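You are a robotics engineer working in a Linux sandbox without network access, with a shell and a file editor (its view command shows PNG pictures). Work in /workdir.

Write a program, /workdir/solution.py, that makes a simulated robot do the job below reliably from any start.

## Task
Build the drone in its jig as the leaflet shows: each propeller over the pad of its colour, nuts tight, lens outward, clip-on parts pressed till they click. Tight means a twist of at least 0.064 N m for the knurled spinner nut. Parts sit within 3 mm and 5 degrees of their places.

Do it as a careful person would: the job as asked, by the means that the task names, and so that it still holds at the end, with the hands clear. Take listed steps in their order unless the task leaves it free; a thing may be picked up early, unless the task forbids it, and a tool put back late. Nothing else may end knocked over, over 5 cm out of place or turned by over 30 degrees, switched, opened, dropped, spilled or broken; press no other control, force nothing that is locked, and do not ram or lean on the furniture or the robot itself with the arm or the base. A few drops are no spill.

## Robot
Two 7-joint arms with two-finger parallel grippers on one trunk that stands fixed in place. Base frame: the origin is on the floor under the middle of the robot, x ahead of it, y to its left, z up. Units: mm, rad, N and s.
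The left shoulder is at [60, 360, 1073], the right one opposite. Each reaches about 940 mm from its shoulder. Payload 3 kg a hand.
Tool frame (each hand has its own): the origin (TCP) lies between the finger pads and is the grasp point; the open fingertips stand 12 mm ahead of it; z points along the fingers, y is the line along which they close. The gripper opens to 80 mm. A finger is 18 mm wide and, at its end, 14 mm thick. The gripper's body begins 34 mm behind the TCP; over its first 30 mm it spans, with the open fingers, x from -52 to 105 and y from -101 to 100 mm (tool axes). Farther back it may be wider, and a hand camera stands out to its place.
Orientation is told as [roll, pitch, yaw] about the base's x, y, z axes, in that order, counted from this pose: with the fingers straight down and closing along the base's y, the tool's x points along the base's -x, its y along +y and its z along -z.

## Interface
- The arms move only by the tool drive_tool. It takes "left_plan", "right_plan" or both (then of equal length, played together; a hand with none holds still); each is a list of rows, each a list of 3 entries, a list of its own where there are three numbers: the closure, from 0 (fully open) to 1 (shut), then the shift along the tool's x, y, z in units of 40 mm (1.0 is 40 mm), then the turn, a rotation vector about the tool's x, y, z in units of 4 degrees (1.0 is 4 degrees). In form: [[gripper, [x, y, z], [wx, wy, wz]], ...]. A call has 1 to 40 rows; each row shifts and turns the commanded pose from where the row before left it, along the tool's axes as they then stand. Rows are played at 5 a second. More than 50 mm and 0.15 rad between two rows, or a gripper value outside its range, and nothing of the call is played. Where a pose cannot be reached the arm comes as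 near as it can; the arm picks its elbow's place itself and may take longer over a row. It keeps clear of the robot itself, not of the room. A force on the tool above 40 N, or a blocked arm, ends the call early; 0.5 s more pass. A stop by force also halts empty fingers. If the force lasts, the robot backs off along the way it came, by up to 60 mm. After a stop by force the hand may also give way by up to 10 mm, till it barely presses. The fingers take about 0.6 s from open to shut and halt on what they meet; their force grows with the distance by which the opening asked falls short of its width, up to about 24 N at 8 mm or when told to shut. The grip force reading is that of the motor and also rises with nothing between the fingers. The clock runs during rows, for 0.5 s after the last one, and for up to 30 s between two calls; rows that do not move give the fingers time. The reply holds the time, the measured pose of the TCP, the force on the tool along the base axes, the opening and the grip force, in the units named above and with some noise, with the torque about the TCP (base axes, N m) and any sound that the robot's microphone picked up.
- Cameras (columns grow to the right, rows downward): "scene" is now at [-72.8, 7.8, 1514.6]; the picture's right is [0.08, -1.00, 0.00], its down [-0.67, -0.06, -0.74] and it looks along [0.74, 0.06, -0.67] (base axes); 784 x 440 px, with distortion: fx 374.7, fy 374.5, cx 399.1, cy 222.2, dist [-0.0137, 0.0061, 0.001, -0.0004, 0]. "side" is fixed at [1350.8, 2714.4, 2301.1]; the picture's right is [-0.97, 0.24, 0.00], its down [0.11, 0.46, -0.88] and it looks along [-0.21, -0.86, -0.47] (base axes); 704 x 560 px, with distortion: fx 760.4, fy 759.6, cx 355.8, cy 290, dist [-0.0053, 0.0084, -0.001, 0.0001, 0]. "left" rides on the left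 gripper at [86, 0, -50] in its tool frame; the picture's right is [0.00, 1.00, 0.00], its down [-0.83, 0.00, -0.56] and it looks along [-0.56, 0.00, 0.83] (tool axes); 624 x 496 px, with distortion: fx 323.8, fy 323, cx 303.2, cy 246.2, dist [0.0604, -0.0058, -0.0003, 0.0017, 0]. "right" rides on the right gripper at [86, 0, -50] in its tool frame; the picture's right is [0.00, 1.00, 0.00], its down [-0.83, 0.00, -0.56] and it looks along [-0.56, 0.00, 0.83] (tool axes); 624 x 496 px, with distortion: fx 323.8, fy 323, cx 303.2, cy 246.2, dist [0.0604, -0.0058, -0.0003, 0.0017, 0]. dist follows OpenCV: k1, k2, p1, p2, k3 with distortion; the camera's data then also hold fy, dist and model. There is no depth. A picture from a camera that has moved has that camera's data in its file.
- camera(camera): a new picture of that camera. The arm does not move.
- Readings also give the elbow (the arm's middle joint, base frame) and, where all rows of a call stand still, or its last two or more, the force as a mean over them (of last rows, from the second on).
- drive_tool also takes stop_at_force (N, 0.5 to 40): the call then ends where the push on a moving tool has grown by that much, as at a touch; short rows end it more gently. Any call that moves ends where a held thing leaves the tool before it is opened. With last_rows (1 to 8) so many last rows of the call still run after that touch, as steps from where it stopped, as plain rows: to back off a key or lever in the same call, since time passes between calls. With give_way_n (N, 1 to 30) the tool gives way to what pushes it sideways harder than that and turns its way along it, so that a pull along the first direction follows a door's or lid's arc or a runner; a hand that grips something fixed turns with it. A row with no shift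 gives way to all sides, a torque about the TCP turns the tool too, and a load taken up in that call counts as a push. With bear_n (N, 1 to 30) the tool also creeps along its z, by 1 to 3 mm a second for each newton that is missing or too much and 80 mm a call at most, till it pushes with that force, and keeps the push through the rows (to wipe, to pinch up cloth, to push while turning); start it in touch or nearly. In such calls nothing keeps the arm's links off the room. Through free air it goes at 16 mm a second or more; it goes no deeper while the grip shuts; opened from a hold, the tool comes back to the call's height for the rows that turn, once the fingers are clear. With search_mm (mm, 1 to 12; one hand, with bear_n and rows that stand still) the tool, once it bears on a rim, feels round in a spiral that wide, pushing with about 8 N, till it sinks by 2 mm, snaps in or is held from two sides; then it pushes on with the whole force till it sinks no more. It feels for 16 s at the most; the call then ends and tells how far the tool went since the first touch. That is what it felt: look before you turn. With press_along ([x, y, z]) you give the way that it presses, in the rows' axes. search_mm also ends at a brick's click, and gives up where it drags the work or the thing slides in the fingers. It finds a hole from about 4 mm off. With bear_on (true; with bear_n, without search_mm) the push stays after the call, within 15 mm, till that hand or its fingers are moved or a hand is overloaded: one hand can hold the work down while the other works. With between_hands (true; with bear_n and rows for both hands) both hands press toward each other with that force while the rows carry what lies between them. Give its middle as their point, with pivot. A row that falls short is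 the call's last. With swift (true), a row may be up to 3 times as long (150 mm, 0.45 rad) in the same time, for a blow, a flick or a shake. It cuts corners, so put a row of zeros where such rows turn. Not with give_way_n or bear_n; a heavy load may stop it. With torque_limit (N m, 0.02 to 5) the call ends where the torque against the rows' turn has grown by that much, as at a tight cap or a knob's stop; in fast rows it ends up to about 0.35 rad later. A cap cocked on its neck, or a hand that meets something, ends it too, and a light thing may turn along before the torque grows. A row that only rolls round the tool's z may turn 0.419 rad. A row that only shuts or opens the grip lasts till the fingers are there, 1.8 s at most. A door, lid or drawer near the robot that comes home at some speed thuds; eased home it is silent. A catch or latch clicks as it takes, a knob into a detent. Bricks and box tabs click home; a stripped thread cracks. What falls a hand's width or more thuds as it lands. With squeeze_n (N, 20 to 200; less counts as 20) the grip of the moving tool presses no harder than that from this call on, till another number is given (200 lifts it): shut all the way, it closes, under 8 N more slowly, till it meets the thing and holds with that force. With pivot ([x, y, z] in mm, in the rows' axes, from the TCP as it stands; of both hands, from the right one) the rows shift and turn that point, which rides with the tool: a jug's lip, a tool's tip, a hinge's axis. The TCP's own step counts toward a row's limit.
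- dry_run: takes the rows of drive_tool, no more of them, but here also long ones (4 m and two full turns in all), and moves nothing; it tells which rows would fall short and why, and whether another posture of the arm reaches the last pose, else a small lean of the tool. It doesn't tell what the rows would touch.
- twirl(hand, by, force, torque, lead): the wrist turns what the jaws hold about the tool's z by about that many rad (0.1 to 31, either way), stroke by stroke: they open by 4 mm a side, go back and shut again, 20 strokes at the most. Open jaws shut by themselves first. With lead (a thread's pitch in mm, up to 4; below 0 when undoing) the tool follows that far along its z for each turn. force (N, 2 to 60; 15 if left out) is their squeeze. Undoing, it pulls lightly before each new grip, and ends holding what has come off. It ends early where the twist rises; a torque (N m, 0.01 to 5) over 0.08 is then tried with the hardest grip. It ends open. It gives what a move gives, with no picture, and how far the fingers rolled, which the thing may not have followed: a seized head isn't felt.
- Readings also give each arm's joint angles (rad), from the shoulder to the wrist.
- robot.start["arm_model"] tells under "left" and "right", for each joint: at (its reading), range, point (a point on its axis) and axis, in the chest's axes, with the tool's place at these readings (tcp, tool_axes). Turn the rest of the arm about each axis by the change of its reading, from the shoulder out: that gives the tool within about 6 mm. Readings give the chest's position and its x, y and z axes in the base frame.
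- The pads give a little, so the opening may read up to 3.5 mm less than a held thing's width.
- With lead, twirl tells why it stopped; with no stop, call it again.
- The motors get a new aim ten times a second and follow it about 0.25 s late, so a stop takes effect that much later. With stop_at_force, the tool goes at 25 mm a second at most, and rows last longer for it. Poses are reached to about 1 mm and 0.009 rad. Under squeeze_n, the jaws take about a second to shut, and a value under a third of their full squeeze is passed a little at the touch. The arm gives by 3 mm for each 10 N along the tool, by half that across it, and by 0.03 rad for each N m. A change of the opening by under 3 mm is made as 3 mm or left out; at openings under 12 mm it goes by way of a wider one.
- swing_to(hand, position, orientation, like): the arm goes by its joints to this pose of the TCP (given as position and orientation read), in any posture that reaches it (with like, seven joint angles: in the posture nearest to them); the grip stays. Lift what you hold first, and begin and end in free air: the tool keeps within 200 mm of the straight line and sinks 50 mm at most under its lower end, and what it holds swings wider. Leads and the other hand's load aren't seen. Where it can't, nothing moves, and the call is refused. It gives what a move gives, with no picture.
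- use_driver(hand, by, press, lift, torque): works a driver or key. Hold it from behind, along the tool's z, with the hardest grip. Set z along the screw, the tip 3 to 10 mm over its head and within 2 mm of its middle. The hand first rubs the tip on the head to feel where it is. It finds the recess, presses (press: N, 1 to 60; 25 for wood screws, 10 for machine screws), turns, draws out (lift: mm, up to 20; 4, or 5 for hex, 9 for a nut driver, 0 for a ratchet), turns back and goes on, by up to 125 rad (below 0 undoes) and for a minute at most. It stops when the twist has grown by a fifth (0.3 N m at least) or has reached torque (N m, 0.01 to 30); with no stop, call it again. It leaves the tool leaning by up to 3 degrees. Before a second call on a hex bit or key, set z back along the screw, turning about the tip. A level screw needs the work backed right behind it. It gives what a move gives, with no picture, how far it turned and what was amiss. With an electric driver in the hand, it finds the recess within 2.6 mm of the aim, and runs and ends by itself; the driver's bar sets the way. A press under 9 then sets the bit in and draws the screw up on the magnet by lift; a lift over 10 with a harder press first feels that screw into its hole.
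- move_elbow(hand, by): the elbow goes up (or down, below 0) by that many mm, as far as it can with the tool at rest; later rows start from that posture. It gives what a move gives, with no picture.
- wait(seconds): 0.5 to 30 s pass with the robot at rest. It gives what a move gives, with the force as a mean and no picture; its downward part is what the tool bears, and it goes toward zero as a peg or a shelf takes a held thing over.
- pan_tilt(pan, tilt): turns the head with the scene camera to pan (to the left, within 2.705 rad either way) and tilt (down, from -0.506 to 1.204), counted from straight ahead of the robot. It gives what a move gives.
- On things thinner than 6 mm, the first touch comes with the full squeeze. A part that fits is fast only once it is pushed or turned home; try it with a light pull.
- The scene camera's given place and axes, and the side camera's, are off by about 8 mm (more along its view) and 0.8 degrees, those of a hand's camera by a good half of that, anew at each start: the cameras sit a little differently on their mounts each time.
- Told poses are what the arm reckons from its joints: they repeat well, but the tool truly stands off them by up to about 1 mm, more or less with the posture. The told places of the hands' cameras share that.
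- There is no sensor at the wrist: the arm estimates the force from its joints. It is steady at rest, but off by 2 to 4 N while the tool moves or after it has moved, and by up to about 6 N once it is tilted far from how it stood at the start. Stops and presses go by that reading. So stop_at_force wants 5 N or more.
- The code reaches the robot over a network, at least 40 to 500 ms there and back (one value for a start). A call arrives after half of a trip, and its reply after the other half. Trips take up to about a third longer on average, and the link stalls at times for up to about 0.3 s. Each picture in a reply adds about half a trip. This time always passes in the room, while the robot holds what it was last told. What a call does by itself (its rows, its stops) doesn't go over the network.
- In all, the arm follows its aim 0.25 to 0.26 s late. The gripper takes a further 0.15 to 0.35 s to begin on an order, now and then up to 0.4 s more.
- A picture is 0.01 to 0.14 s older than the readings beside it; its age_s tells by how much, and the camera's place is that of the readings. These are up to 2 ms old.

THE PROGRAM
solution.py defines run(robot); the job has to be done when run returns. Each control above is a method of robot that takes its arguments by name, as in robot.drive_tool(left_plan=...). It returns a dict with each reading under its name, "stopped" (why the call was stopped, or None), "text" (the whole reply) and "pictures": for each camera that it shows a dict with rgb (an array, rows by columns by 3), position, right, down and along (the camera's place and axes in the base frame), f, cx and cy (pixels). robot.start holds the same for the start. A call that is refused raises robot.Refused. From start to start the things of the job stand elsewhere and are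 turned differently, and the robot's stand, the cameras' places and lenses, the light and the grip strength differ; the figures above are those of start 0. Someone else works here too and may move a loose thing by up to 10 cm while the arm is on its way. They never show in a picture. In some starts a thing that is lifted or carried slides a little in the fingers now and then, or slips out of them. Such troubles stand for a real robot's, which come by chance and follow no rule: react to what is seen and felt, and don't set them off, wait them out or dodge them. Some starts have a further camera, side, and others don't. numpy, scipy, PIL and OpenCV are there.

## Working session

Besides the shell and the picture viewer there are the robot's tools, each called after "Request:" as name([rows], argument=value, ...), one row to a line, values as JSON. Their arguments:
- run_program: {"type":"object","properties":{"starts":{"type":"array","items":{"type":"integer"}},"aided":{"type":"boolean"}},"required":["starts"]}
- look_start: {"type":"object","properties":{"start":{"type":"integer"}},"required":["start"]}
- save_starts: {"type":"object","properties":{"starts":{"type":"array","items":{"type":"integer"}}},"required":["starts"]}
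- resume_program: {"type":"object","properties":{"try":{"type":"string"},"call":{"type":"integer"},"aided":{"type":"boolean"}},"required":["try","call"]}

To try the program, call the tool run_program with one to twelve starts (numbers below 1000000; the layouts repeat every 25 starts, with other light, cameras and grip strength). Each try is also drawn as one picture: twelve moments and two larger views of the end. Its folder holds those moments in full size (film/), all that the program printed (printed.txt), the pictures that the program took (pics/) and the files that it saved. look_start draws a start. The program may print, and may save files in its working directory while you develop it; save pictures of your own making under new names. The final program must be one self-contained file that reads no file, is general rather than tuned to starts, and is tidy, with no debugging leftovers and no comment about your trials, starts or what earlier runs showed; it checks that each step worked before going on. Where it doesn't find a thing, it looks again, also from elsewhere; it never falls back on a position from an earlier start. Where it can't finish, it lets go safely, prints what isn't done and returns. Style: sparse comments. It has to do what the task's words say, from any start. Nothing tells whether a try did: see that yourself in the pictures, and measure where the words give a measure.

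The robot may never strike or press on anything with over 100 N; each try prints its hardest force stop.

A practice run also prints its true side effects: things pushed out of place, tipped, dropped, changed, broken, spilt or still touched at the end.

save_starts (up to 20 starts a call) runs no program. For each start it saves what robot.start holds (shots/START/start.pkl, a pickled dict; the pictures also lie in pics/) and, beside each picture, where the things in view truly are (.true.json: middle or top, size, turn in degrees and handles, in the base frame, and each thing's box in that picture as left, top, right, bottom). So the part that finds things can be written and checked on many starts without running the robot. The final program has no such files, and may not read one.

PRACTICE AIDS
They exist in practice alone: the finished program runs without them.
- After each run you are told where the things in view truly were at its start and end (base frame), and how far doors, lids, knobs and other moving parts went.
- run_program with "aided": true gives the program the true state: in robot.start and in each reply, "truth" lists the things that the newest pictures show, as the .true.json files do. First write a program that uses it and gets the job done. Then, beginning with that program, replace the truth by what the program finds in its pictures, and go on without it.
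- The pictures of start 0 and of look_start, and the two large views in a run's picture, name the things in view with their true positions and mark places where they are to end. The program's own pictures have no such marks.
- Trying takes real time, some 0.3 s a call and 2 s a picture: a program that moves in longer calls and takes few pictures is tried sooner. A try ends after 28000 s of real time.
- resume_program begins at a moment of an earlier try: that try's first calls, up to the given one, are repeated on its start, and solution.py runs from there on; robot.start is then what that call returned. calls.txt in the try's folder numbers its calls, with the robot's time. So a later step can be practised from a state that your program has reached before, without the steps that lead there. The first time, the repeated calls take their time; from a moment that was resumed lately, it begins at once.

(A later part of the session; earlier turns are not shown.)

```bash
cd /workdir && cat src/a_head.py src/b_models.py
```

```text
"""Builds the drone in its jig as the leaflet shows.

Things are found by fitting their known shapes to the hand cameras' pictures. The far half of the
jig is out of reach of an upright hand, so parts are taken and set with the hand leaning outward.
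Units: mm, N, s, and degrees unless a name says otherwise.
"""
import contextlib
import copy
import itertools
from collections import Counter
from dataclasses import dataclass, replace
from operator import attrgetter

import cv2
import numpy as np
from scipy.spatial.distance import cdist
from scipy.spatial.transform import Rotation

X, Y, Z = np.eye(3)


# ---------------------------------------------------------------- poses (4 x 4 matrices)

def rigid(position=(0, 0, 0), axes=np.eye(3)):
    pose = np.eye(4)
    pose[:3, :3], pose[:3, 3] = axes, position
    return pose


def shift(x=0.0, y=0.0, z=0.0):
    return rigid((x, y, z))


def turn(x=0.0, y=0.0, z=0.0):
    return rigid(axes=Rotation.from_rotvec([x, y, z], degrees=True).as_matrix())


def raised(pose, height):
    return shift(z=height) @ pose


def levelled(pose):
    return shift(*pose[:3, 3]) @ turn(z=yaw_of(pose))


def nudge(six):
    return shift(*six[:3]) @ turn(*six[3:])


def nudge_about(pose, six):
    """The pose shifted along, and turned in place about, the base's axes."""
    return rigid(pose[:3, 3] + six[:3], turn(*six[3:])[:3, :3] @ pose[:3, :3])


def inv(pose):
    return rigid(-pose[:3, :3].T @ pose[:3, 3], pose[:3, :3].T)


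def apply(pose, points):
    return np.asarray(points) @ pose[:3, :3].T + pose[:3, 3]


def unit(v):
    return v / np.maximum(np.linalg.norm(v, axis=-1, keepdims=True), 1e-9)


def dot(a, b):
    return (a * b).sum(-1)


def wrap(angle, period=360.0):
    return np.add(angle, period / 2) % period - period / 2


def yaw_of(pose):
    return np.degrees(np.arctan2(pose[1, 0] - pose[0, 1], pose[0, 0] + pose[1, 1]))


def tilt_of(pose):
    return np.degrees(np.arccos(np.clip(pose[2, 2], -1, 1)))


def turn_between(a, b):
    return Rotation.from_matrix(a[:3, :3].T @ b[:3, :3]).as_rotvec(degrees=True)


def distance(a, b):
    return np.linalg.norm(a[:3, 3] - b[:3, 3])


# ---------------------------------------------------------------- shapes

def loft(colour, outlines, heights, pose=np.eye(4)):
    """A convex solid through outlines at these heights."""
    return colour, [apply(pose, np.c_[ring, np.full(len(ring), z)]) for ring, z in zip(outlines, heights)]


def prism(colour, outline, z0, z1, pose=np.eye(4)):
    return loft(colour, [outline, outline], [z0, z1], pose)


def rectangle(x0, x1, y0, y1):
    return np.array([[x0, y0], [x1, y0], [x1, y1], [x0, y1]], float)


def box(colour, length, width, z0, z1, at=(0, 0), pose=np.eye(4)):
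    return prism(colour, rectangle(-length / 2, length / 2, -width / 2, width / 2) + at, z0, z1, pose)


def turned(colour, profile, at=(0, 0), pose=np.eye(4)):
    """A round solid from its (radius, height) pairs."""
    radii, heights = np.transpose(profile)
    angles = np.linspace(0, 2 * np.pi, 20 if radii.max() > 4 else 12, endpoint=False)
    return loft(colour, [r * np.c_[np.cos(angles), np.sin(angles)] + at for r in radii], heights, pose)


def rod(colour, radius, z0, z1, at=(0, 0), pose=np.eye(4)):
    return turned(colour, [(radius, z0), (radius, z1)], at, pose)


class Shape:
    """Convex solids, with points along their edges and spots on the faces that have the key colour."""

    def __init__(self, solids, key="", spacing=1.5):
        self.made_of, self.spacing = solids, spacing
        self.colours = np.array([colour for colour, _ in solids])
        self.corners = np.vstack([np.vstack(rings) for _, rings in solids])
        normals, offsets, faces, edges, spots, self.solids, self.hulls = [], [], [], [], [], [], []
        first = 0
        for index, (colour, rings) in enumerate(solids):
            n, bands, base = len(rings[0]), len(rings) - 1, len(normals)
            middle = np.vstack(rings).mean(0)
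            sides = [np.array([a[i - 1], a[i], b[i], b[i - 1]]) for a, b in zip(rings, rings[1:]) for i in range(n)]
            for face in sides + [rings[0], rings[-1]]:
                centre = face.mean(0)
                area = np.cross(face - centre, np.roll(face, -1, 0) - centre).sum(0)
                normal = unit(area) * np.sign(area @ (centre - middle))
                if colour == key:
                    spots += [(*p, np.linalg.norm(area) / len(face)) for p in (face + centre) / 2]
                normals.append(normal)
                offsets.append(normal @ centre)
                faces.append((*centre, np.linalg.norm(area)))
            for k in range(bands + 1):
                for i in range(n):
                    corner, side = first + k * n, base + k * n
                    below = side - n + i if k else base + bands * n
                    above = side + i if k < bands else base + bands * n + 1
                    edges.append((corner + (i - 1) % n, corner + i, below, above, index))
                    if k < bands:
                        edges.append((corner + i, corner + n + i, side + i, side + (i + 1) % n, index))
            radius = np.linalg.norm(np.vstack(rings) - middle, axis=1).max()
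            self.solids.append((slice(base, len(normals)), middle, radius))
            self.hulls.append(np.vstack(rings))
            first += (bands + 1) * n
        self.normals, self.offsets = np.array(normals), np.array(offsets)
        self.middle = (self.corners.min(0) + self.corners.max(0)) / 2
        self.radius = np.linalg.norm(self.corners - self.middle, axis=1).max()
        spots = np.reshape(spots, (-1, 4))
        covered = np.cumsum(spots[:, 3])
        self.key = key
        self.key_spots = spots[np.searchsorted(covered, np.linspace(0.01, 0.99, 48) * covered[-1]), :3] if key else spots[:, :3]
        joined = (cdist(faces, faces) < 1e-6).sum(1) > 1
        edges = np.array([edge for edge in edges if not joined[list(edge[2:4])].any()])
        length = np.linalg.norm(self.corners[edges[:, 1]] - self.corners[edges[:, 0]], axis=1)
        counts = np.maximum(np.round(length / spacing), length > 0.5).astype(int)
        self.edges = np.repeat(edges, counts, axis=0)
        self.along = np.concatenate([(np.arange(n) + 0.5) / max(n, 1) for n in counts])[:, None]
        start, end = self.corners[self.edges[:, 0]], self.corners[self.edges[:, 1]]
        self.points, self.tangents = start + self.along * (end - start), unit(end - start)

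    def moved(self, pose):
        return Shape([(colour, [apply(pose, ring) for ring in rings]) for colour, rings in self.made_of], self.key, self.spacing)

    def lowest(self, pose):
        return apply(pose, self.corners)[:, 2].min()

    def highest(self, pose):
        return apply(pose, self.corners)[:, 2].max()

    def cast(self, eye, rays):
        """Distance along each ray to the first solid, and that solid's colour."""
        depth, colour = np.full(len(rays), np.inf), np.full(len(rays), "", dtype=self.colours.dtype)
        gaps = self.offsets - self.normals @ eye
        for (faces, middle, radius), own in zip(self.solids, self.colours):
            to = middle - eye
            near = np.flatnonzero(to @ to - (rays @ to) ** 2 < radius ** 2)
            if len(near):
                slope = rays[near] @ self.normals[faces].T
                t = gaps[faces] / np.where(abs(slope) < 1e-9, 1e-9, slope)
                enter = np.where(slope < 0, t, 0).max(1)
                hit = (enter < np.where(slope >= 0, t, np.inf).min(1)) & (enter < depth[near])
                depth[near[hit]], colour[near[hit]] = enter[hit], own
        return depth, colour

    def outline(self, eye, others=()):
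        """Indices of the edge points that show from eye, and how many would without the other bodies."""
        front = self.normals @ eye > self.offsets
        a, b = self.edges[:, 2], self.edges[:, 3]
        rim = front[a] != front[b]
        crease = front[a] & front[b] & ((self.normals[a] * self.normals[b]).sum(1) < 0.6)
        index = np.flatnonzero(rim | crease)
        sight = self.points[index] - eye
        outward = unit(np.cross(sight, self.tangents[index]))
        outward *= np.sign(((self.normals[a] + self.normals[b])[index] * outward).sum(1))[:, None]
        rays, own = unit(sight + 0.4 * outward * rim[index, None]), np.linalg.norm(sight, axis=1)
        depth, colour = self.cast(eye, rays)
        seam = rim[index] & (colour == self.colours[self.edges[index, 4]]) & (depth < own + 2)
        bare = (depth > own - 1.2) & ~seam
        return index[bare & (cast_all(others, eye, rays) > own - 1.2)], bare.sum()


def cast_all(bodies, eye, rays):
    """Distance along each ray to the first of the bodies, which are (shape, pose) pairs."""
    depth = np.full(len(rays), np.inf)
    for shape, pose in bodies:
        to = apply(pose, shape.middle) - eye
        near = np.flatnonzero(to @ to - (rays @ to) ** 2 < shape.radius ** 2)
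        if len(near):
            depth[near] = np.minimum(depth[near], shape.cast(apply(inv(pose), eye), rays[near] @ pose[:3, :3])[0])
    return depth


# ---------------------------------------------------------------- the kit (z up from each part's foot)

PADS = {"far left": ((84.6, 94.6), "teal"), "far right": ((84.6, -94.6), "orange"),
        "near right": ((-84.6, -94.6), "teal"), "near left": ((-84.6, 94.6), "orange")}
STACK_X, CAMERA_X, BATTERY_X, ANTENNA_X, POST_PITCH = -15.9, -65.7, 49.8, 96.7, 15.2
TABLE, MAT, JIG_TOP = -39.3, -33.6, -32.0
TABLE_FRONT, TABLE_SIDE = -237, 410
LEAFLET_WIDTH, LEAFLET_LEAN = 412, turn(y=25)
NUT_LEAD = 0.8


def walls(length, width, thickness, height, x):
    return ([box("grey", thickness, width, 0, height, (x + s * (length - thickness) / 2, 0)) for s in (1, -1)]
            + [box("grey", length, thickness, 0, height, (x, s * (width - thickness) / 2)) for s in (1, -1)])


def bore(radius, z, at=(0, 0)):
    return rod("hole", radius, z, z + 0.05, at)


def frame_shape():
    """The drone's frame: z = 0 is the top of its plate, the nose points along -x."""
    solids = [prism("black", rectangle(-81.5, 105.3, -26.75, 26.75), -3.5, 0), rod("brass", 3, 0, 7.9, (ANTENNA_X, 0))]
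    for (x, y), colour in PADS.values():
        outward = turn(z=np.degrees(np.arctan2(y, x)))
        solids += [prism("black", rectangle(32, np.hypot(x, y) - 16.5, -6.85, 6.85), -4.1, -0.4, outward),
                   rod(colour, 17.4, -5.2, 0.2, (x, y)),
                   turned("steel", [(2.4, 0.2), (2.4, 33.6), (1.5, 36.2)], (x, y)),
                   rod("brass", 1.45, 0, 22.5, (STACK_X + POST_PITCH * np.sign(x), POST_PITCH * np.sign(y)))]
    return Shape(solids + walls(67.9, 41, 2.6, 8.4, BATTERY_X) + walls(26, 26, 2.8, 5.5, CAMERA_X), spacing=2)


def jig_shape():
    cups = [box("white", 20, 20, JIG_TOP, -16, at) for at in itertools.product((55, -55), (62, -62))]
    tabs = [box("steel", 34, 34, TABLE, -28, (0, y)) for y in (101, -101)]
    return Shape([box("white", 158, 178, TABLE, JIG_TOP)] + cups + tabs, spacing=20)


def board_shape(colour):
    solids = [box(colour, 37.9, 37.9, 3.3, 4.8), box("black", 10.2, 10.2, 4.8, 5.6)]
    for side in range(4):
        corner = apply(turn(z=90 * side), (POST_PITCH, POST_PITCH, 0))[:2]
        solids += [rod("grommet", 4.1, 0, 7.8, corner), bore(1.75, 7.8, corner),
                   box("white", 4.1, 14, 4.8, 7.1, (16.9, 0), turn(z=90 * side))]
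    return Shape(solids, colour)


def camera_shape():
    lens = rod("black", 5.8, 9.2, 18.5, pose=shift(z=13.4) @ turn(y=-90))
    return Shape([box("blue", 18.4, 18.4, 0, 20.5), lens], "blue")


def canopy_shape():
    foot = rectangle(-23.6, 23.6, -23.6, 23.6)
    hollow = box("hole", 41, 41, -0.4, 0)
    return Shape([loft("white", [foot, foot, 0.71 * foot], [0, 24.5, 33]), rod("black", 2.9, 33, 37.5), hollow], "white")


def battery_shape():
    foot, top = rectangle(-29.95, 29.95, -16.6, 16.6), rectangle(-28.9, 28.9, -15.55, 15.55)
    band = [rectangle(20.6, 29.97, -16.62, 16.62), rectangle(20.6, 28.9, -15.55, 15.55)]
    bands = [loft("black", band, [26.25, 27.33], turn(z=end)) for end in (0, 180)]
    return Shape([loft("yellow", [foot, foot, top], [0, 26.25, 27.3]), bore(6.8, 27.3)] + bands, "yellow")


def propeller_shape(colour, hand):
    stations = [(6, 3.6, 2.85), (18, 7.6, 3.4), (36, 8.6, 2.6), (54.6, 6.1, 1.35), (63.3, 2.0, 0.45)]
    rings = [np.array([(x * half, y, 5.2 - hand * x * rise + z) for x, z in rectangle(-1, 1, -0.4, 0.4)])
             for y, half, rise in stations]
    blades = [(colour, [apply(side, inner), apply(side, outer)])
              for side in (turn(), turn(z=180)) for inner, outer in zip(rings, rings[1:])]
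    return Shape([rod(colour, 7, 0, 9.5), bore(2.9, 9.5)] + blades, colour)


def nut_shape():
    cone = turned("steel", [(7.75, 12.1), (6.85, 15), (5.1, 18), (2.1, 21)])
    return Shape([rod("steel", 7.85, 0, 12.1), cone, rod("tip", 2.1, 21, 21.05), bore(2.6, -0.05)], "steel", 1.0)


def motor_shape():
    return Shape([rod("black", 13.5, 0, 4), rod("red", 13.65, 4, 18.8), bore(2.75, 18.8)], "red")


def antenna_shape():
    return Shape([rod("brass", 5.9, 0, 12.8), bore(3.4, 12.8), rod("black", 2.4, 12.8, 50), rod("red", 7.85, 50, 65.7)], "red")


def finger_shape(opening):
    tip = np.array([(8.65, -5.2), (8.65, 9.7), (6, 12), (-6, 12), (-8.65, 9.7), (-8.65, -5.2)])
    sideways = np.eye(4)[[0, 2, 1, 3]]
    solids = []
    for side in (1, -1):
        pose = np.diag([1, side, 1, 1]) @ shift(y=opening / 2)
        solids += [prism("pad", tip, 0, 9.35, pose @ sideways), prism("white", tip, 9.35, 14.1, pose @ sideways),
                   loft("white", [rectangle(-9.5, 9.5, 18.5, 27), rectangle(-8.65, 8.65, 8.1, 15.4)], [-23, -5.2], pose),
                   prism("white", rectangle(-10.5, 10.5, 12, 28), -38, -23, pose)]
    return Shape(solids)


ROUND = tuple(range(0, 360, 10))
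TILTS, STEEP_TILTS = (0, 8, 15, 21, 27, 32, 37, 41, 45), (-30, -24, -19, -14, 0, 10, 20, 30, 38, 45, 50, 58)


@dataclass(eq=False)
class Grip:
    """A way to hold a part: floors are heights of the fingers' lowest corner over its foot, sides are the
    directions that the hand may lean toward, and backs move the fingers against that direction."""
    width: float
    opening: float
    floors: tuple
    sides: tuple = ROUND
    backs: tuple = (0,)
    tilts: tuple = TILTS
    cost: float = 0


@dataclass(eq=False)
class Part:
    """period: the turn after which it looks the same (0 if round); proud: the most that a light push leaves it
    over its seat; pin: its foot's height over the mat, if it comes on a pin; falls: the ways that it may
    fall over; rest: for a fallen part, the pose of the upright one in its axes."""
    kind: str
    shape: Shape
    period: float
    grips: list
    clicks: bool = False
    proud: float = 3
    pin: float = None
    falls: tuple = ()
    rest: np.ndarray = None

    def rough_grips(self):
        """Grips that are only good enough to get the upright part out of a tight spot."""
        first = self.grips[0]
        floors = np.linspace(first.floors[0], min(self.shape.highest(np.eye(4)) - 4, first.floors[-1] + 6), 3)
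        return grips_all_round(self.shape, floors, 20) if self.rest is None else []

    def fallen(self, tip, side):
        """The part tipped over toward x, with the place to grip it over the origin."""
        rest = turn(y=tip) @ turn(z=side) @ shift(z=-max(self.shape.middle[2], self.grips[0].floors[0] + 4))
        rest = raised(rest, -self.shape.lowest(rest))
        shape = self.shape.moved(rest)
        floors = np.unique(np.maximum(shape.middle[2] - [12, 8, 5, 0], 1.5).round(1))
        return Part(self.kind, shape, 360, grips_all_round(shape, floors, 0), rest=rest)

    def tippings(self):
        """Turns that bring the fallen part upright, or from its head onto its side, and a cost for each.
        A turn may stop short where the part drops the rest of the way."""
        upright, tip = PARTS[self.kind], tilt_of(self.rest)
        goals = [turn(y=-tip) @ self.rest]
        if tip > 135:
            goals = [turn(y=90) @ turn(z=side + spin) for tip, side in upright.falls if tip == 90
                     for spin in range(0, 360, upright.period or 45)]
        for goal, short in itertools.product(goals, (0, 10, 20, 26)):
            corners = (upright.shape.corners - upright.shape.middle) @ (turn(y=1.35 * short) @ goal)[:3, :3].T
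            if not short or corners[corners[:, 2].argmin(), 0] > 0:
                yield turn(y=short) @ goal @ inv(self.rest), 0.3 * short


def grips_all_round(shape, floors, cost):
    grips = []
    for side, back in itertools.product(np.arange(0, 360, 22.5), (0, 20, 40)):
        along, across, _ = apply(shift(back) @ turn(z=-side), shape.points[shape.points[:, 2] > floors[0]]).T
        between = across[abs(along) < 9]
        if along.min() < -4 and len(between) and abs(between.min() + between.max()) < 6:
            opening = 2 * abs(across[abs(along) < 12]).max() + 12
            if opening < 80:
                grips.append(Grip(np.ptp(between), opening, floors, (side,), (back,), STEEP_TILTS, cost + 25 * (side % 180 > 0)))
    return grips


FRAME, JIG = frame_shape(), jig_shape()
PINS = {0: Shape([rod("steel", 2, 0, 7)]), 7.8: Shape([rod("steel", 5, 0, 7.8), rod("steel", 2, 7.8, 15)])}
LEAFLET = Shape([box("white", 4, LEAFLET_WIDTH + 20, 0, 295, pose=LEAFLET_LEAN)], spacing=20)
SQUARE, LENGTHWISE = (0, 90, 180, 270), (0, 180)
SIDEWAYS, UPSIDE_DOWN = (90, 0), (180, 0)
BOARD_GRIPS = [Grip(38, 52, (2,), SQUARE)]
HUB_GRIPS = [Grip(14, 32, (2,), (90, 270)), Grip(14, 44, (2,), (68, 112, 248, 292), cost=2),
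             Grip(14, 54, (2,), (45, 135, 225, 315), cost=4)]
PARTS = {part.kind: part for part in [
    Part("power board", board_shape("purple"), 90, BOARD_GRIPS),
    Part("flight board", board_shape("green"), 90, BOARD_GRIPS),
    Part("nose camera", camera_shape(), 360, [Grip(18.5, 36, (8.5,), LENGTHWISE)], True, 3.5,
         falls=(SIDEWAYS, (90, 90), (90, 270), UPSIDE_DOWN)),
    Part("canopy", canopy_shape(), 90, [Grip(47, 60, (10, 14), SQUARE), Grip(5.8, 24, (33.5,), cost=8)], True, 4,
         falls=(SIDEWAYS, (156, 0))),
    Part("battery", battery_shape(), 180, [Grip(33.5, 48, (11, 15, 19), LENGTHWISE, (0, 10, 20))], True, 7,
         falls=((90, 90), SIDEWAYS, UPSIDE_DOWN)),
    Part("motor", motor_shape(), 0, [Grip(27.3, 42, (4, 9))], pin=0, falls=(SIDEWAYS, UPSIDE_DOWN)),
    Part("orange propeller", propeller_shape("orange", 1), 180, HUB_GRIPS, pin=7.8, falls=((45, 0),)),
    Part("teal propeller", propeller_shape("teal", -1), 180, HUB_GRIPS, pin=7.8, falls=((45, 0),)),
    Part("nut", nut_shape(), 0, [Grip(15.7, 28, (2.5,))], False, 7.2, 0, (SIDEWAYS,)),
    Part("puck", Shape([rod("black", 12.9, 0, 11.8)], "black"), 0, [Grip(25.8, 40, (2.5,))], True, 3.3, 0, (SIDEWAYS,)),
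    Part("antenna", antenna_shape(), 0, [Grip(15.7, 32, (48,))], True, 5, 0, (SIDEWAYS,)),
]}
FALLEN = {kind: [part.fallen(*fall) for fall in part.falls] for kind, part in PARTS.items()}


@dataclass(eq=False)
class Step:
    """seat: the part's place in the frame's axes; entry: how far over it the part meets its guides."""
    name: str
    kind: str
    seat: np.ndarray
    entry: float
    spins: bool = False


MOTORS = [Step(f"{pad} motor", "motor", shift(*at, 0.2), 36, True) for pad, (at, _) in PADS.items()]
PROPELLERS = [Step(f"{pad} propeller", f"{colour} propeller", shift(*at, 19), 17.2, True) for pad, (at, colour) in PADS.items()]
NUTS = [Step(f"{pad} nut", "nut", shift(*at, 28.5), 7.7, True) for pad, (at, _) in PADS.items()]
STEPS = [
    Step("power board", "power board", shift(STACK_X), 22.5),
    Step("flight board", "flight board", shift(STACK_X, 0, 8), 14.5),
    Step("nose camera", "nose camera", shift(CAMERA_X), 5.5),
    Step("canopy", "canopy", shift(STACK_X), 23),
    Step("battery", "battery", shift(BATTERY_X, 0, 0.6), 8.4),
    *MOTORS, *PROPELLERS, *NUTS,
    Step("antenna", "antenna", shift(ANTENNA_X), 7.9, True),
    Step("puck", "puck", shift(STACK_X, 0, 33), 4.5, True),
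]
```

```bash
cd /workdir && cat src/c_vision.py
```

```text
# ---------------------------------------------------------------- pictures

TOLD_CAMERA = rigid((86, 0, -50), np.array([[0, -0.8274, -0.5617], [1, 0, 0], [0, -0.5617, 0.8274]]))

# hue, how far it may be off, range of saturation, range of brightness
COLOURS = {"orange": (26, 14, 0.42, 2, 0.25, 2), "teal": (185, 17, 0.42, 2, 0.2, 2), "yellow": (52, 14, 0.38, 2, 0.35, 2),
           "red": (0, 16, 0.45, 2, 0.12, 2), "blue": (220, 20, 0.42, 2, 0.15, 2), "purple": (268, 32, 0.16, 2, 0.15, 2),
           "green": (105, 45, 0.22, 2, 0.12, 2), "white": (0, 999, -1, 0.22, 0.55, 2), "black": (0, 999, -1, 0.45, -1, 0.36),
           "steel": (0, 999, -1, 0.26, 0.2, 2)}


class View:
    """A hand camera's picture, with the tool's pose and the opening it was taken at."""

    def __init__(self, picture, tool, opening, mount):
        self.tool, self.camera = tool, tool @ mount
        self.fingers = finger_shape(opening), self.tool
        self.focal = np.array([picture["f"], picture.get("fy", picture["f"])])
        self.centre = np.array([picture["cx"], picture["cy"]])
        self.dist = np.array(picture.get("dist", np.zeros(5)), float)
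        self.rgb = picture["rgb"][:, :, :3].astype(np.float32)
        self.size = np.array(self.rgb.shape[1::-1])
        self.smooth = cv2.GaussianBlur(self.rgb, (0, 0), 0.6)
        self.maps = {}

    def remounted(self, mount):
        view = copy.copy(self)
        view.camera = self.tool @ mount
        return view

    def structure(self, blur):
        """Products of the colour gradients (xx, xy, yy) at each pixel, with soft shadows filtered out."""
        if blur not in self.maps:
            fine, coarse = (cv2.GaussianBlur(self.rgb, (0, 0), width) for width in (blur, 2.5 * blur))
            gy, gx = np.gradient((fine - coarse) * blur, axis=(0, 1))
            self.maps[blur] = np.dstack([(a * b).sum(2) for a, b in ((gx, gx), (gx, gy), (gy, gy))])
        return self.maps[blur]

    def likeness(self, colour):
        if colour not in self.maps:
            hue, off, s0, s1, v0, v1 = COLOURS[colour]
            h, s, v = cv2.split(cv2.cvtColor(self.smooth / 255, cv2.COLOR_RGB2HSV))
            margins = (off - abs(wrap(h - hue))) / 10, np.minimum(s - s0, s1 - s) / 0.12, np.minimum(v - v0, v1 - v) / 0.12
            self.maps[colour] = np.prod(np.clip(0.5 + np.array(margins), 0, 1), axis=0)
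        return self.maps[colour]

    def project(self, points):
        local = apply(inv(self.camera), points)
        x, y = (np.clip(local[..., i] / np.maximum(local[..., 2], 1.0), -1.6, 1.6) for i in (0, 1))
        k1, k2, p1, p2, k3 = self.dist
        r2 = x * x + y * y
        radial = 1 + r2 * (k1 + r2 * (k2 + r2 * k3))
        bent = np.stack([x * radial + 2 * p1 * x * y + p2 * (r2 + 2 * x * x),
                         y * radial + p1 * (r2 + 2 * y * y) + 2 * p2 * x * y], -1)
        return bent * self.focal + self.centre

    def rays(self, pixels):
        flat = cv2.undistortPoints(((pixels - self.centre) / self.focal)[:, None], np.eye(3), self.dist)[:, 0]
        return unit(np.c_[flat, np.ones(len(flat))]) @ self.camera[:3, :3].T

    def shows(self, pixels, margin=3):
        return ((pixels > margin) & (pixels < self.size - 1 - margin)).all(-1)

    def sees(self, points, others):
        """Which points lie in the picture with nothing in front of them."""
        sight = points - self.camera[:3, 3]
        free = cast_all([*others, self.fingers], self.camera[:3, 3], unit(sight)) > np.linalg.norm(sight, axis=1) - 0.3
        return free & self.shows(self.project(points))

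    def outline(self, shape, pose, others, margin=3):
        """The shape's edge points that show, their directions, and the share of them that nothing hides."""
        back = inv(pose)
        index, whole = shape.outline(apply(back, self.camera[:3, 3]), [(s, back @ p) for s, p in [*others, self.fingers]])
        index = index[self.shows(self.project(apply(pose, shape.points[index])), margin)]
        return shape.points[index], shape.tangents[index], len(index) / max(whole, 1)


def sample(image, pixels):
    count = pixels.size // 2
    rows = np.zeros((count // 500 + 1, 500, 2), np.float32)
    rows.reshape(-1, 2)[:count] = pixels.reshape(-1, 2)
    values = cv2.remap(image, rows, None, cv2.INTER_LINEAR, borderMode=cv2.BORDER_REPLICATE)
    return values.reshape(-1, *image.shape[2:])[:count].reshape(pixels.shape[:-1] + image.shape[2:])


class Match:
    """The picture's edges next to a shape's outline."""

    def __init__(self, view, shape, pose, others, reach):
        self.points, tangents, _ = view.outline(shape, pose, others, reach + 2)
        pixels = view.project(apply(pose, self.points))
        tangent = unit(view.project(apply(pose, self.points + 0.1 * tangents)) - pixels)
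        self.normal = tangent[:, ::-1] * [-1, 1]
        self.found, self.weight = pixels, np.zeros(len(pixels))
        if len(pixels) == 0:
            return
        steps = np.arange(-reach - 1, reach + 1.01, 0.5)
        line = pixels[:, None] + steps[None, :, None] * self.normal[:, None]
        profile = sum(sample(view.smooth, line + s * tangent[:, None]) for s in (-1.2, 0, 1.2)) / 3
        slope = np.linalg.norm(profile[:, 2:] - profile[:, :-2], axis=2)
        low, mid, high = slope[:, :-2], slope[:, 1:-1], slope[:, 2:]
        steps = steps[2:-2]
        merit = np.sqrt(mid) * ((mid >= low) & (mid > high)) * np.exp(-0.7 * (steps / reach) ** 2)
        rows, best = np.arange(len(pixels)), merit.argmax(1)
        low, mid, high = low[rows, best], mid[rows, best], high[rows, best]
        fine = np.clip(0.25 * (high - low) / np.maximum(2 * mid - low - high, 1e-3), -0.25, 0.25)
        self.found = pixels + (steps[best] + fine)[:, None] * self.normal
        self.weight = np.clip((mid - 4) / 14, 0, 1) * (merit[rows, best] > 0)

    def errors(self, view, pose):
        return ((view.project(apply(pose, self.points)) - self.found) * self.normal).sum(1)


def refine(scene, spread, reaches=(5, 3, 2), start=0):
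    """Fits the numbers of scene(numbers) -> [(view, shape, pose, other bodies)], each expected at 0 with the given
    spread. Returns them and the share of the outlines that lies on the pictures' edges."""
    spread = np.asarray(spread, float)
    numbers = np.zeros(len(spread)) + start
    for reach in reaches:
        matches = [Match(*sight, reach) for sight in scene(numbers)]
        weight = np.concatenate([m.weight for m in matches])
        if len(weight) < 12:
            return numbers, 0.0

        def errors(values):
            return np.concatenate([m.errors(view, pose) for m, (view, _, pose, _) in zip(matches, scene(values))])

        error = errors(numbers)
        slopes = np.array([(errors(numbers + 0.01 * e) - error) / 0.01 for e in np.eye(len(spread))]).T
        step = np.zeros(len(spread))
        for scale in np.geomspace(reach / 2, reach / 5, 6):
            w = 0.25 * weight / (1 + ((error + slopes @ step) / scale) ** 2) ** 2
            step = -np.linalg.solve((slopes.T * w) @ slopes + np.diag(spread ** -2),
                                    (slopes.T * w) @ error + numbers / spread ** 2)
        numbers = numbers + step
    return numbers, float(np.mean((abs(errors(numbers)) < 1.0) * (weight > 0.15)))


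def grid(*axes):
    return np.stack(np.meshgrid(*axes, indexing="ij"), -1).reshape(-1, len(axes))


def span(half, step):
    count = int(np.ceil(half / step))
    return np.arange(-count, count + 1) * step


def sweep(view, shape, pose, others, offsets=np.zeros((1, 3)), blur=0.7, most=150):
    """How well outline and colour agree with the picture, with the shape shifted by each offset (base axes)."""
    points, tangents, shown = view.outline(shape, pose, others)
    if len(points) < 8 or shown < 0.15:
        return np.zeros(len(offsets))
    thin = slice(None, None, 1 + len(points) // most)
    points, ahead = apply(pose, points[thin]), apply(pose, points[thin] + 0.1 * tangents[thin])
    tx, ty = unit(view.project(ahead) - view.project(points)).T
    xx, xy, yy = np.moveaxis(sample(view.structure(blur), view.project(points + offsets[:, None])), -1, 0)
    along = xx * tx * tx + 2 * xy * tx * ty + yy * ty * ty
    score = ((xx + yy - 2 * along) / (xx + yy + 1.5 * np.sqrt(xx + yy) + 0.2)).mean(1)
    spots = apply(pose, shape.key_spots)
    spots = spots[view.sees(spots, [*others, (shape, pose)])]
    if len(spots) > 2:
        score *= 0.2 + 0.8 * sample(view.likeness(shape.key), view.project(spots + offsets[:, None])).mean(1)
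    return score


def locate(views, shape, poses, others, offsets, spread, blur=0.8):
    """The best of the poses, shifted by the best offset and refined, and its score; spread is in the base's axes."""
    scores = np.array([sum(sweep(view, shape, pose, others, offsets, blur) for view in views) for pose in poses])
    which, where = np.unravel_index(scores.argmax(), scores.shape)
    rough = shift(*offsets[where]) @ poses[which]
    numbers, share = refine(lambda numbers: [(view, shape, nudge_about(rough, numbers), others) for view in views], spread)
    pose = nudge_about(rough, numbers)
    return pose, np.sqrt(share) * np.mean([sweep(view, shape, pose, others) for view in views])


def search(view, shape, rests, places, others):
    """Where the shape shows, lying in one of its rests on one of the places: [(score, pose)], best first."""
    height = np.mean([apply(rest, shape.key_spots)[:, 2].mean() for rest in rests])
    middles = places + height * Z
    tinted = cv2.dilate(view.likeness(shape.key), np.ones((9, 9)))
    edged = cv2.dilate(view.structure(1.1)[..., ::2].sum(2), np.ones((31, 31)))
    pixels = view.project(middles)
    keep = np.flatnonzero(view.shows(pixels) & (sample(tinted, pixels) > 0.5) & (sample(edged, pixels) > 8))
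    places = places[keep[view.sees(middles[keep], others)]]
    tiles, seeds = places // [50, 50, 20] @ [1e6, 1e3, 1], []
    for tile in np.unique(tiles):
        own = places[tiles == tile]
        middle = own.mean(0)
        for rest in rests:
            scores = sweep(view, shape, shift(*middle) @ rest, others, own - middle, 1.1, 80)
            seeds.append((scores.max(), shift(*own[scores.argmax()]) @ rest))
    found = []
    for _, seed in apart([s for s in seeds if s[0] > 0.2], shape, 12)[:8]:
        pose, score = locate([view], shape, [seed], others, grid(span(3, 0.75), span(3, 0.75), [0]), [2, 2, 1, 0.1, 0.1, 4])
        found.append((score * min(1, 1.5 * view.outline(shape, pose, others)[2]), pose))
    return apart(found, shape, 12)


def apart(scored, shape, gap):
    """The best of (score, pose) pairs, less those within gap of a better one."""
    kept = []
    for score, pose in sorted(scored, key=lambda pair: -pair[0]):
        if all(np.linalg.norm(apply(pose, shape.middle) - apply(other, shape.middle)) > gap for _, other in kept):
            kept.append((score, pose))
    return kept


def blobs(view, colour):
    """Rays to the largest roundish patches of a colour."""
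    _, _, stats, middles = cv2.connectedComponentsWithStats((view.likeness(colour) > 0.5).astype(np.uint8))
    width, height, area = stats[:, 2:].T
    keep = np.flatnonzero((area > 60) & (area > 0.4 * np.maximum(width, height) ** 2) & (width < view.size[0] / 3))
    keep = keep[np.argsort(-area[keep])][:6]
    return view.rays(middles[keep]) if len(keep) else np.zeros((0, 3))


def find_frame(view):
    """The frame's pose from three of its coloured pads, or None."""
    eye, rays, guesses = view.camera[:3, 3], {colour: blobs(view, colour) for colour in ("orange", "teal")}, []
    for pads in itertools.combinations(PADS.values(), 3):
        model = np.array([complex(*at) for at, _ in pads])
        for three in itertools.product(*(rays[colour][rays[colour][:, 2] < -0.2] for _, colour in pads)):
            seen = np.array([complex(*(ray[:2] / -ray[2])) for ray in three])
            if seen.std() > 0.02:
                factor, origin = np.polyfit(seen, model, 1)
                miss, drop = abs(factor * seen + origin - model).max(), abs(factor)
                foot = -origin / factor * drop
                guesses.append((miss, shift(*eye) @ shift(foot.real, foot.imag, -drop) @ turn(z=-np.angle(factor, True))))
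    fits = [locate([view], FRAME, [pose], [], grid(span(4, 2), span(4, 2), span(6, 3)), [3, 3, 5, 0.7, 0.7, 2], 1.6)
            for miss, pose in sorted(guesses, key=lambda pair: pair[0])[:8] if miss < 9]
    pose, score = max(fits, key=lambda pair: pair[1], default=(None, 0))
    return pose if score > 0.25 else None


def find_leaflet(views, frame):
    """The leaflet's pose behind the frame, from its white rim against what lies round it."""
    half = LEAFLET_WIDTH / 2
    rim = np.array([(y, 0, 0, 1) for y in np.arange(8 - half, half, 16)]
                   + [(s * half, z, -s, 0) for s in (1, -1) for z in np.arange(8, 130, 12)])
    inner, outer = (apply(LEAFLET_LEAN, np.c_[np.zeros(len(rim)), rim[:, :2] + d * rim[:, 2:]]) for d in (5, -6))
    whites = []
    for view in views:
        white = cv2.GaussianBlur(view.rgb.min(2) / 255, (0, 0), 1.5)
        shape, tool = view.fingers
        for corners in np.split(view.project(apply(tool, shape.corners)), 2):
            cv2.fillConvexPoly(white, cv2.convexHull(corners.astype(np.int32)), np.nan)
        white[[0, -1]] = white[:, [0, -1]] = np.nan
        whites.append(white)
    places = apply(frame, grid(np.arange(90, 330, 4), span(320, 8), [TABLE]))
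    best = []
    for yaw in yaw_of(frame) + span(24, 2):
        score = 0
        for view, white in zip(views, whites):
            a, b = (sample(white, view.project(places[:, None] + apply(turn(z=yaw), side))) for side in (inner, outer))
            score = score + np.nansum(np.clip(a - b, -0.25, 0.25), axis=1)
        best.append((score.max(), shift(*places[score.argmax()]) @ turn(z=yaw)))
    score, pose = max(best, key=lambda pair: pair[0])
    return pose if score > 4 else None


def fit_fingers(view):
    """The camera's mount, roughly, from where the fingers show."""
    shape, tool = view.fingers
    bare = view.remounted(TOLD_CAMERA)
    bare.fingers = shape, shift(z=1e4)
    offsets = grid(span(13, 1.3), span(13, 1.3), span(28, 2)) @ bare.camera[:3, :3].T
    pose, _ = locate([bare], shape, [tool], [], offsets, [2, 2, 2, 0.1, 0.1, 0.1], 2.0)
    return inv(pose) @ bare.camera


def calibrate(views, mount, frame):
    """The camera's mount and the frame's pose that suit all views of the frame and the fingers."""
    def scene(numbers):
        placed = [view.remounted(mount @ nudge(numbers[:6])) for view in views]
        return ([(view, FRAME, nudge_about(frame, numbers[6:]), []) for view in placed]
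                + [(view, *view.fingers, []) for view in placed[:2]])

    numbers, share = refine(scene, [3, 3, 3, 0.7, 0.7, 0.7, 5, 5, 5, 0.1, 0.1, 2], (9, 7, 5, 4, 3, 2, 2))
    return mount @ nudge(numbers[:6]), nudge_about(frame, numbers[6:]), share
```

```bash
cd /workdir && cat src/d_arm.py src/e_plan.py
```

```text
# ---------------------------------------------------------------- arms

DOWN = rigid(axes=np.diag([-1.0, 1, -1]))
PAD_MIDDLE, FINGERTIP = 3.4, 12.0
UPPER_ARM, FOREARM, MOST_STRETCH, LEAST_BEND, MOST_TWIST = 326.6, 392.8, 706, 13, 100
STILL = [[0, 0, 0], [0, 0, 0]]


class Trouble(Exception):
    """Something went wrong that a new look and a new try may mend."""


def lean(azimuth, tilt):
    """The tool's turn with its camera toward the azimuth and its fingers leaning that way."""
    return turn(z=azimuth) @ turn(y=-tilt) @ turn(z=180) @ DOWN


def pinch(floor, tilt, back=0.0):
    """The tool, leaning toward x, with the pads round the z axis and their lowest corner at the floor."""
    height = floor + 8.6 * np.cos(np.radians(tilt)) + 9 * abs(np.sin(np.radians(tilt)))
    return shift(-back, 0, height) @ lean(0, tilt) @ shift(z=-PAD_MIDDLE)


class Posture:
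    """How an arm with its elbow up stands for each of the tool's poses."""

    def __init__(self, sign, poses):
        shoulder, z = np.array([60, 360 * sign, 1073]), poses[:, :3, 2]
        crossing = poses[:, :3, 3] - 207 * z
        forearm = unit(crossing - shoulder - 200 * Z)
        for _ in range(5):
            across = unit(forearm - dot(forearm, z)[:, None] * z)
            wrist = crossing - 88 * across
            self.stretch, line = np.linalg.norm(wrist - shoulder, axis=1), unit(wrist - shoulder)
            cosine = (self.stretch ** 2 + FOREARM ** 2 - UPPER_ARM ** 2) / (2 * self.stretch * FOREARM)
            dip = np.arccos(np.clip(cosine, -1, 1))[:, None] + np.radians(12.1)
            forearm = np.cos(dip) * line - np.sin(dip) * unit(Z - line[:, 2:] * line)
        x, sideways = poses[:, :3, 0], unit(np.cross(forearm, z))
        self.outward = unit(line * [1, 1, 0])
        self.bend = np.degrees(np.arccos(dot(forearm, z)))
        self.roll = wrap(sign * np.degrees(np.arctan2(dot(np.cross(across, x), z), -dot(across, x))) + 60) - 60
        tilt = np.degrees(np.arccos(np.clip(-z[:, 2], -1, 1)))
        self.spare_roll = np.minimum(self.roll + 206 + 0.55 * tilt, 105 - self.roll)
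        self.twist = np.degrees(np.arccos(np.clip(dot(sideways, unit(np.cross(Z, forearm))), -1, 1)))
        self.spare = np.min([MOST_STRETCH - self.stretch, 1.5 * (self.bend - LEAST_BEND), 2 * self.spare_roll,
                             0.6 * (MOST_TWIST - self.twist)], axis=0)
        self.joints = np.stack([crossing + 70 * z, crossing, wrist, wrist + 70 * sideways, wrist - 70 * sideways], 1)


class Arm:
    """Keeps track of the commanded pose (aim), which is what the rows act on."""

    def __init__(self, robot, side):
        self.robot, self.side, self.sign = robot, side, 1 if side == "left" else -1
        self.reply, self.clicks = robot.start, 0
        self.mount, self.closure, self.load = TOLD_CAMERA, 0.0, None
        self.aim = self.pose

    def read(self, name):
        return np.array(self.reply[f"{self.side}_{name}"], float)

    @property
    def pose(self):
        axes = Rotation.from_euler("xyz", self.read("orientation")).as_matrix()
        return rigid(self.read("position"), axes) @ DOWN

    @property
    def width(self):
        return float(self.read("grip_width"))

    @property
    def holds(self):
        lost = "left the tool" in str(self.reply.get("stopped"))
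        return self.load is not None and not lost and self.width > max(self.load.grip.width - 6, 2)

    @property
    def lag(self):
        """How far the tool stays over its aim."""
        return self.pose[2, 3] - self.aim[2, 3]

    def look(self):
        return View(self.robot.camera(camera=self.side)["pictures"][self.side], self.pose, self.width, self.mount)

    def rows(self, poses, step=40):
        rows = []
        for pose in poses:
            spin, way = turn_between(self.aim, pose), (pose - self.aim)[:3, 3]
            only_rolls = np.abs([*spin[:2], *(way @ pose[:3, :2])]).max() < 1e-6
            count = int(max(np.linalg.norm(way) / step, np.linalg.norm(spin) / (23.9 if only_rolls else 8.5))) + 1
            for i in range(count):
                axes = (self.aim @ turn(*spin * i / count))[:3, :3]
                rows.append([self.closure, (way @ axes / count / 40).tolist(), (spin / count / 4).tolist()])
            self.aim = pose
        return rows

    def can_follow(self, poses):
        rows = copy.copy(self).rows(poses)
        return len(rows) <= 40 and "fall short" not in self.robot.dry_run(**{f"{self.side}_plan": rows})["text"]

    def jaw_row(self, opening):
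        self.closure = float(np.clip(1 - opening / 80, 0, 1))
        return [[self.closure, *STILL]]

    def drive(self, rows, **options):
        """Plays the rows and tells whether they all ran."""
        for first in range(0, len(rows), 40):
            self.reply = self.robot.drive_tool(**{f"{self.side}_plan": rows[first:first + 40]}, **options)
            self.clicks += any(word in str(self.reply.get("heard")) for word in ("snap", "click"))
            if self.reply["stopped"]:
                self.aim = self.pose
                return False
        return True

    def resync(self):
        """Draws the aim toward the measured pose; only where nothing pushes on the tool."""
        pose = self.pose
        share = 1.0 if distance(pose, self.aim) > 1.8 else 0.35
        self.aim = nudge_about(self.aim, [*share * (pose - self.aim)[:3, 3], 0, 0, 0])
        self.aim = self.aim @ turn(*share * turn_between(self.aim, pose))

    def move(self, *poses, step=40, **options):
        """A move through free air that has to arrive."""
        for path in (poses, poses[-1:]):
            if not self.drive(self.rows(path, step) + [[self.closure, *STILL]], **options):
                raise Trouble(f"the {self.side} arm was stopped: {self.reply['stopped']}")
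            miss = distance(self.pose, poses[-1]) + 1.5 * np.linalg.norm(turn_between(self.pose, poses[-1]))
            self.resync()
            if miss < 4:
                return
            if miss > 40:
                break
            self.aim = self.pose
        self.aim = self.pose
        raise Trouble(f"the {self.side} arm fell {miss:.0f} mm short")

    def push(self, pose, step=3, **options):
        """A move that may meet something."""
        return self.drive(self.rows([pose], step), **options)

    def relax(self):
        self.push(self.pose)

    def grip(self, opening):
        self.drive(self.jaw_row(opening))
        if opening > 0:
            self.aim = self.pose

    def raise_elbow(self):
        """Swings the shoulder back where it has turned over and left the elbow hanging."""
        joints = self.read("joint angles")
        if abs(joints[2]) > 1.2:
            with contextlib.suppress(self.robot.Refused):
                self.reply = self.robot.swing_to(hand=self.side, position=self.read("position").tolist(),
                                                 orientation=self.read("orientation").tolist(),
                                                 like=[-0.25, 0.25, 0, 2, 0, 0.9, joints[6]])
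                self.aim = self.pose

    def route(self, start, goal):
        """Poses from start to goal that keep the arm within its reach and the last joint off its stops."""
        def swung(z):
            swing = unit(np.cross(start[:3, 2], z)) * np.arccos(np.clip(z @ start[:3, 2], -1, 1))[..., None]
            return Rotation.from_rotvec(swing).as_matrix() @ start[:3, :3]

        ends = Posture(self.sign, np.array([start, goal]))
        twist, needed = turn_between(rigid(axes=swung(goal[:3, 2])), goal)[2], self.sign * (ends.roll[0] - ends.roll[1])
        twist = needed + wrap(twist - needed)
        angle = np.hypot(twist, np.degrees(np.linalg.norm((goal - start)[:3, 2])))
        share = np.linspace(0, 1, int(max(distance(start, goal) / 36, angle / 7.8)) + 2)[:, None]
        poses = start + share[:, None] * (goal - start)
        for _ in range(15):
            poses[:, :3, 2] = unit(poses[:, :3, 2])
            posture = Posture(self.sign, poses)
            over = posture.stretch - max(MOST_STRETCH - 4, *ends.stretch)
            straight = posture.bend < min(LEAST_BEND + 4, *ends.bend) - 0.01
            poses[:, :3, 3] -= np.maximum(over, 0)[:, None] * posture.outward
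            poses[:, :3, 2] -= 0.035 * straight[:, None] * posture.outward
        poses[:, :3, :3] = swung(unit(poses[:, :3, 2])) @ Rotation.from_euler("z", share * twist, True).as_matrix()
        return poses


# ---------------------------------------------------------------- keeping clear

STRAINED = 100


def underside(x0, x1, y0, y1, z0, z1, spacing):
    """Points on those faces of a box in the tool's axes that may face down."""
    points = grid(*(np.linspace(a, b, int((b - a) / spacing) + 2) for a, b in ((x0, x1), (y0, y1), (z0, z1))))
    return points[(points[:, 0] == x0) | (points[:, 2] == z1)]


HAND = np.vstack([underside(-20, 20, -101, 101, -100, -34, 9), underside(-52, -20, -17, 17, -85, -48, 8),
                  underside(20, 106, -22, 22, -80, -34, 9)])
HAND_CORNERS = np.array([(106, 0, -34), (-52, 0, -48), (0, 101, -34), (0, -101, -34)])
JOINT_RADIUS = 62
JOINT = JOINT_RADIUS * unit(underside(-1, 1, -1, 1, -1, 0, 0.4) * [1, 1, -1] - [0, 0, 0.4])


def finger_points(width, opening):
    """The room that the fingers take between holding this width and standing this far open."""
    inner, outer = (width / 2 + 3 if width else 0), opening / 2
    half = np.vstack([underside(-9, 9, inner, outer + 14, -5, 12, 3), underside(-9, 9, inner + 6, outer + 21, -14, -5, 4),
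                      underside(-10, 10, inner + 9, outer + 28, -34, -14, 5)])
    return np.vstack([half, half * [1, -1, 1]])


def placed(poses, points):
    return points @ poses[:, :3, :3].transpose(0, 2, 1) + poses[:, None, :3, 3]


class Relief:
    """The height of everything on the bench on a 2 mm grid, grown sideways by several margins."""

    def __init__(self, frame, bodies):
        self.origin, self.table, self.grown = frame[:2, 3] - [400, 640], frame[2, 3] + TABLE, {}
        heights = np.full((400, 640), self.table, np.float32)
        for shape, pose in bodies:
            normals = shape.normals @ pose[:3, :3].T
            offsets = shape.offsets + normals @ pose[:3, 3]
            for (faces, _, _), hull in zip(shape.solids, shape.hulls):
                corners = apply(pose, hull)
                cells = np.transpose(self.cells(corners))
                low, high = cells.min(0), cells.max(0) + 1
                mask = np.zeros(high - low, np.uint8)
                cv2.fillConvexPoly(mask, cv2.convexHull((cells - low)[:, ::-1].astype(np.int32)), 1)
                inside = np.argwhere(mask) + low
                upper = normals[faces][:, 2] > 0.2
                normal, offset = normals[faces][upper], offsets[faces][upper]
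                roofs = (offset - (self.origin + 2 * inside) @ normal[:, :2].T + np.hypot(*normal[:, :2].T)) / normal[:, 2]
                np.maximum.at(heights, tuple(inside.T), roofs.min(1, initial=corners[:, 2].max()))
        self.grown[0] = heights

    def cells(self, points):
        cells = np.clip(np.rint((points[..., :2] - self.origin) / 2).astype(int), 0, [399, 639])
        return cells[..., 0], cells[..., 1]

    def height(self, cells, margin=0):
        if margin not in self.grown:
            disc = cv2.getStructuringElement(cv2.MORPH_ELLIPSE, (margin + 1, margin + 1))
            self.grown[margin] = cv2.dilate(self.grown[0], disc)
        return self.grown[margin][cells]

    def gap(self, points, margin):
        return (points[..., 2] - self.height(self.cells(points), margin)).min(-1)

    def room(self, points, margins, gain=1):
        """About how far each set of points stays from everything; gain makes a gap in height count for more."""
        cells = self.cells(points)
        return np.max([np.minimum(m, gain * (points[..., 2] - self.height(cells, m)).min(-1)) for m in margins], axis=0)


def hand_points(poses, joints):
    return np.concatenate([placed(poses, HAND), (joints[:, :, None] + JOINT).reshape(len(poses), -1, 3)], axis=1)


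def effort(arm, relief, poses, fingers):
    """A cost for each pose of the tool: over STRAINED near a limit, endless beyond it."""
    posture, cost = Posture(arm.sign, poses), np.full(len(poses), np.inf)
    near = np.flatnonzero((posture.spare > -6) & (placed(poses, HAND_CORNERS)[..., 2].min(1) > relief.table))
    if len(near):
        tips = relief.room(placed(poses[near], fingers), (2, 4, 8), 3)
        body = relief.room(hand_points(poses[near], posture.joints[near]), (6, 12, 20))
        spare, tilt = posture.spare[near], np.degrees(np.arccos(np.clip(-poses[near, 2, 2], -1, 1)))
        own = (12 / np.maximum(tips, 1) + 36 / np.maximum(body, 1) + np.maximum(16 - spare, 0) / 6 + 0.05 * tilt
               + 0.006 * abs(posture.roll[near] + 170) + STRAINED * ((spare < 0) | (tips < 2) | (body < 4)))
        cost[near] = np.where((tips > -1) & (body > 1), own, np.inf)
    return cost


@dataclass(eq=False)
class Thing:
    part: Part
    pose: np.ndarray
    score: float = 1.0
    stray: bool = False

    @property
    def kind(self):
        return self.part.kind

    @property
    def middle(self):
        return apply(self.pose, self.part.shape.middle)


def as_it_lies(thing):
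    """The thing as an upright or a fallen part whose own axes stand about level."""
    upright, rest = PARTS[thing.kind], thing.part.rest
    if tilt_of(thing.pose) < 12:
        return replace(thing, pose=levelled(thing.pose) if tilt_of(thing.pose) < 3 else thing.pose)
    pose = thing.pose if rest is None else thing.pose @ rest
    tip, heading = tilt_of(pose), np.degrees(np.arctan2(pose[1, 2], pose[0, 2]))
    if tip < 12:
        return replace(thing, part=upright, pose=pose)
    part = upright.fallen(tip, yaw_of(turn(y=-tip) @ turn(z=-heading) @ pose))
    return replace(thing, part=part, pose=pose @ inv(part.rest))


@dataclass
class Carry:
    """The tool in the thing's axes: grasp as it lies, gripped once the fingers have shut, hold as last seen."""
    cost: float
    arm: Arm = None
    thing: Thing = None
    grip: Grip = None
    grasp: np.ndarray = None
    gripped: np.ndarray = None
    hold: np.ndarray = None
    target: np.ndarray = None


def plan_carry(arms, thing, grips, relief, targets, costs, spins):
    """The best way for one arm to take the thing and set it down in one of the target poses."""
    best = Carry(np.inf)
    for grip, arm in itertools.product(grips, arms):
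        fingers, sides = finger_points(grip.width, grip.opening), np.array([turn(z=side) for side in grip.sides])
        for floor, back, tilt in itertools.product(grip.floors, grip.backs, grip.tilts):
            extra = grip.cost + 0.3 * (floor - grip.floors[0]) + 0.08 * back
            if extra > best.cost:
                continue
            grasps = sides @ pinch(floor, tilt, back)
            taking = effort(arm, relief, thing.pose @ grasps, fingers) + extra
            if taking.min() >= best.cost:
                continue
            holds = (turn(z=thing.part.grips[0].sides[0]) @ pinch(floor, tilt, back))[None] if spins else grasps
            setting = effort(arm, relief, (targets @ holds[:, None]).reshape(-1, 4, 4), fingers).reshape(len(holds), -1)
            total = taking[:, None] + setting + costs
            side, target = np.unravel_index(total.argmin(), total.shape)
            if total.min() < best.cost:
                hold = holds[0 if spins else side]
                best = Carry(total.min(), arm, thing, grip, grasps[side], hold, hold, targets[target])
    return best


def plan_strokes(arms, relief, seat, grip):
    """The arm, tilt and falling azimuths with which a nut is screwed down soonest."""
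    azimuths, fingers, plans = np.arange(360, 0, -4), finger_points(grip.width, grip.opening), []
    turns = np.array([seat @ turn(z=azimuth) for azimuth in azimuths])
    for arm, tilt in itertools.product(arms, range(0, 47, 2)):
        free = effort(arm, relief, turns @ pinch(grip.floors[0], tilt), fingers) < STRAINED
        runs = [int(np.argmin(np.roll(free, -first))) for first in range(len(free))]
        first, per_row = int(np.argmax(runs)), 8.4 if tilt else 23.8
        window = min(4 * (runs[first] - 1), 12 * per_row)
        if window >= 20:
            rows, middle = int(np.ceil(window / per_row)), azimuths[first] - 2 * (runs[first] - 1)
            plans.append((window / (0.4 * rows + 2.6), arm, tilt, middle + np.linspace(window, -window, rows + 1) / 2))
    if not plans:
        raise Trouble("no room to turn the nut")
    return max(plans, key=lambda plan: plan[0])[1:]


def plan_sweep(arms, relief, propeller, angle):
    """The arm and the poses with which shut fingertips push a blade round by this angle."""
    plans = []
    bearings = np.linspace(-14 * np.sign(angle), angle, int(abs(angle) / 6) + 4)
    for arm, blade, azimuth, tilt in itertools.product(arms, (90, 270), ROUND[::3], TILTS[:7]):
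        slant, axes = np.radians(tilt), lean(azimuth, tilt)
        section = apply(turn(z=azimuth), grid([-8.65 / np.cos(slant), 8.65 / np.cos(slant)], [-14.5, 14.5], [0]))
        poses = []
        for bearing in bearings:
            blade_axes = propeller @ turn(z=blade + bearing)
            behind = -np.sign(angle) * (7.4 + (section @ blade_axes[:3, 1]).max())
            depth = (4.5 + 8.65 * np.sin(slant)) / np.cos(slant)
            poses.append(shift(*apply(blade_axes, (42, behind, 5))) @ axes @ shift(z=depth - FINGERTIP))
        plans.append((effort(arm, relief, np.array(poses[::2]), finger_points(0, 0)).max() + 0.1 * tilt, arm, poses))
    cost, arm, poses = min(plans, key=lambda plan: plan[0])
    return (arm, poses) if cost < STRAINED else (None, None)


def separation(arm, poses, other):
    """How far the hand and wrist at each pose stay from those of the other arm."""
    own = np.concatenate([placed(poses, HAND[::6]), Posture(arm.sign, poses).joints], axis=1)
    theirs = np.vstack([apply(other.aim, HAND[::6]), Posture(other.sign, other.aim[None]).joints[0]])
    radii = np.r_[np.full(len(HAND[::6]), 10), np.full(5, JOINT_RADIUS)]
    return np.array([(cdist(points, theirs) - radii - radii[:, None]).min() for points in own])
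```

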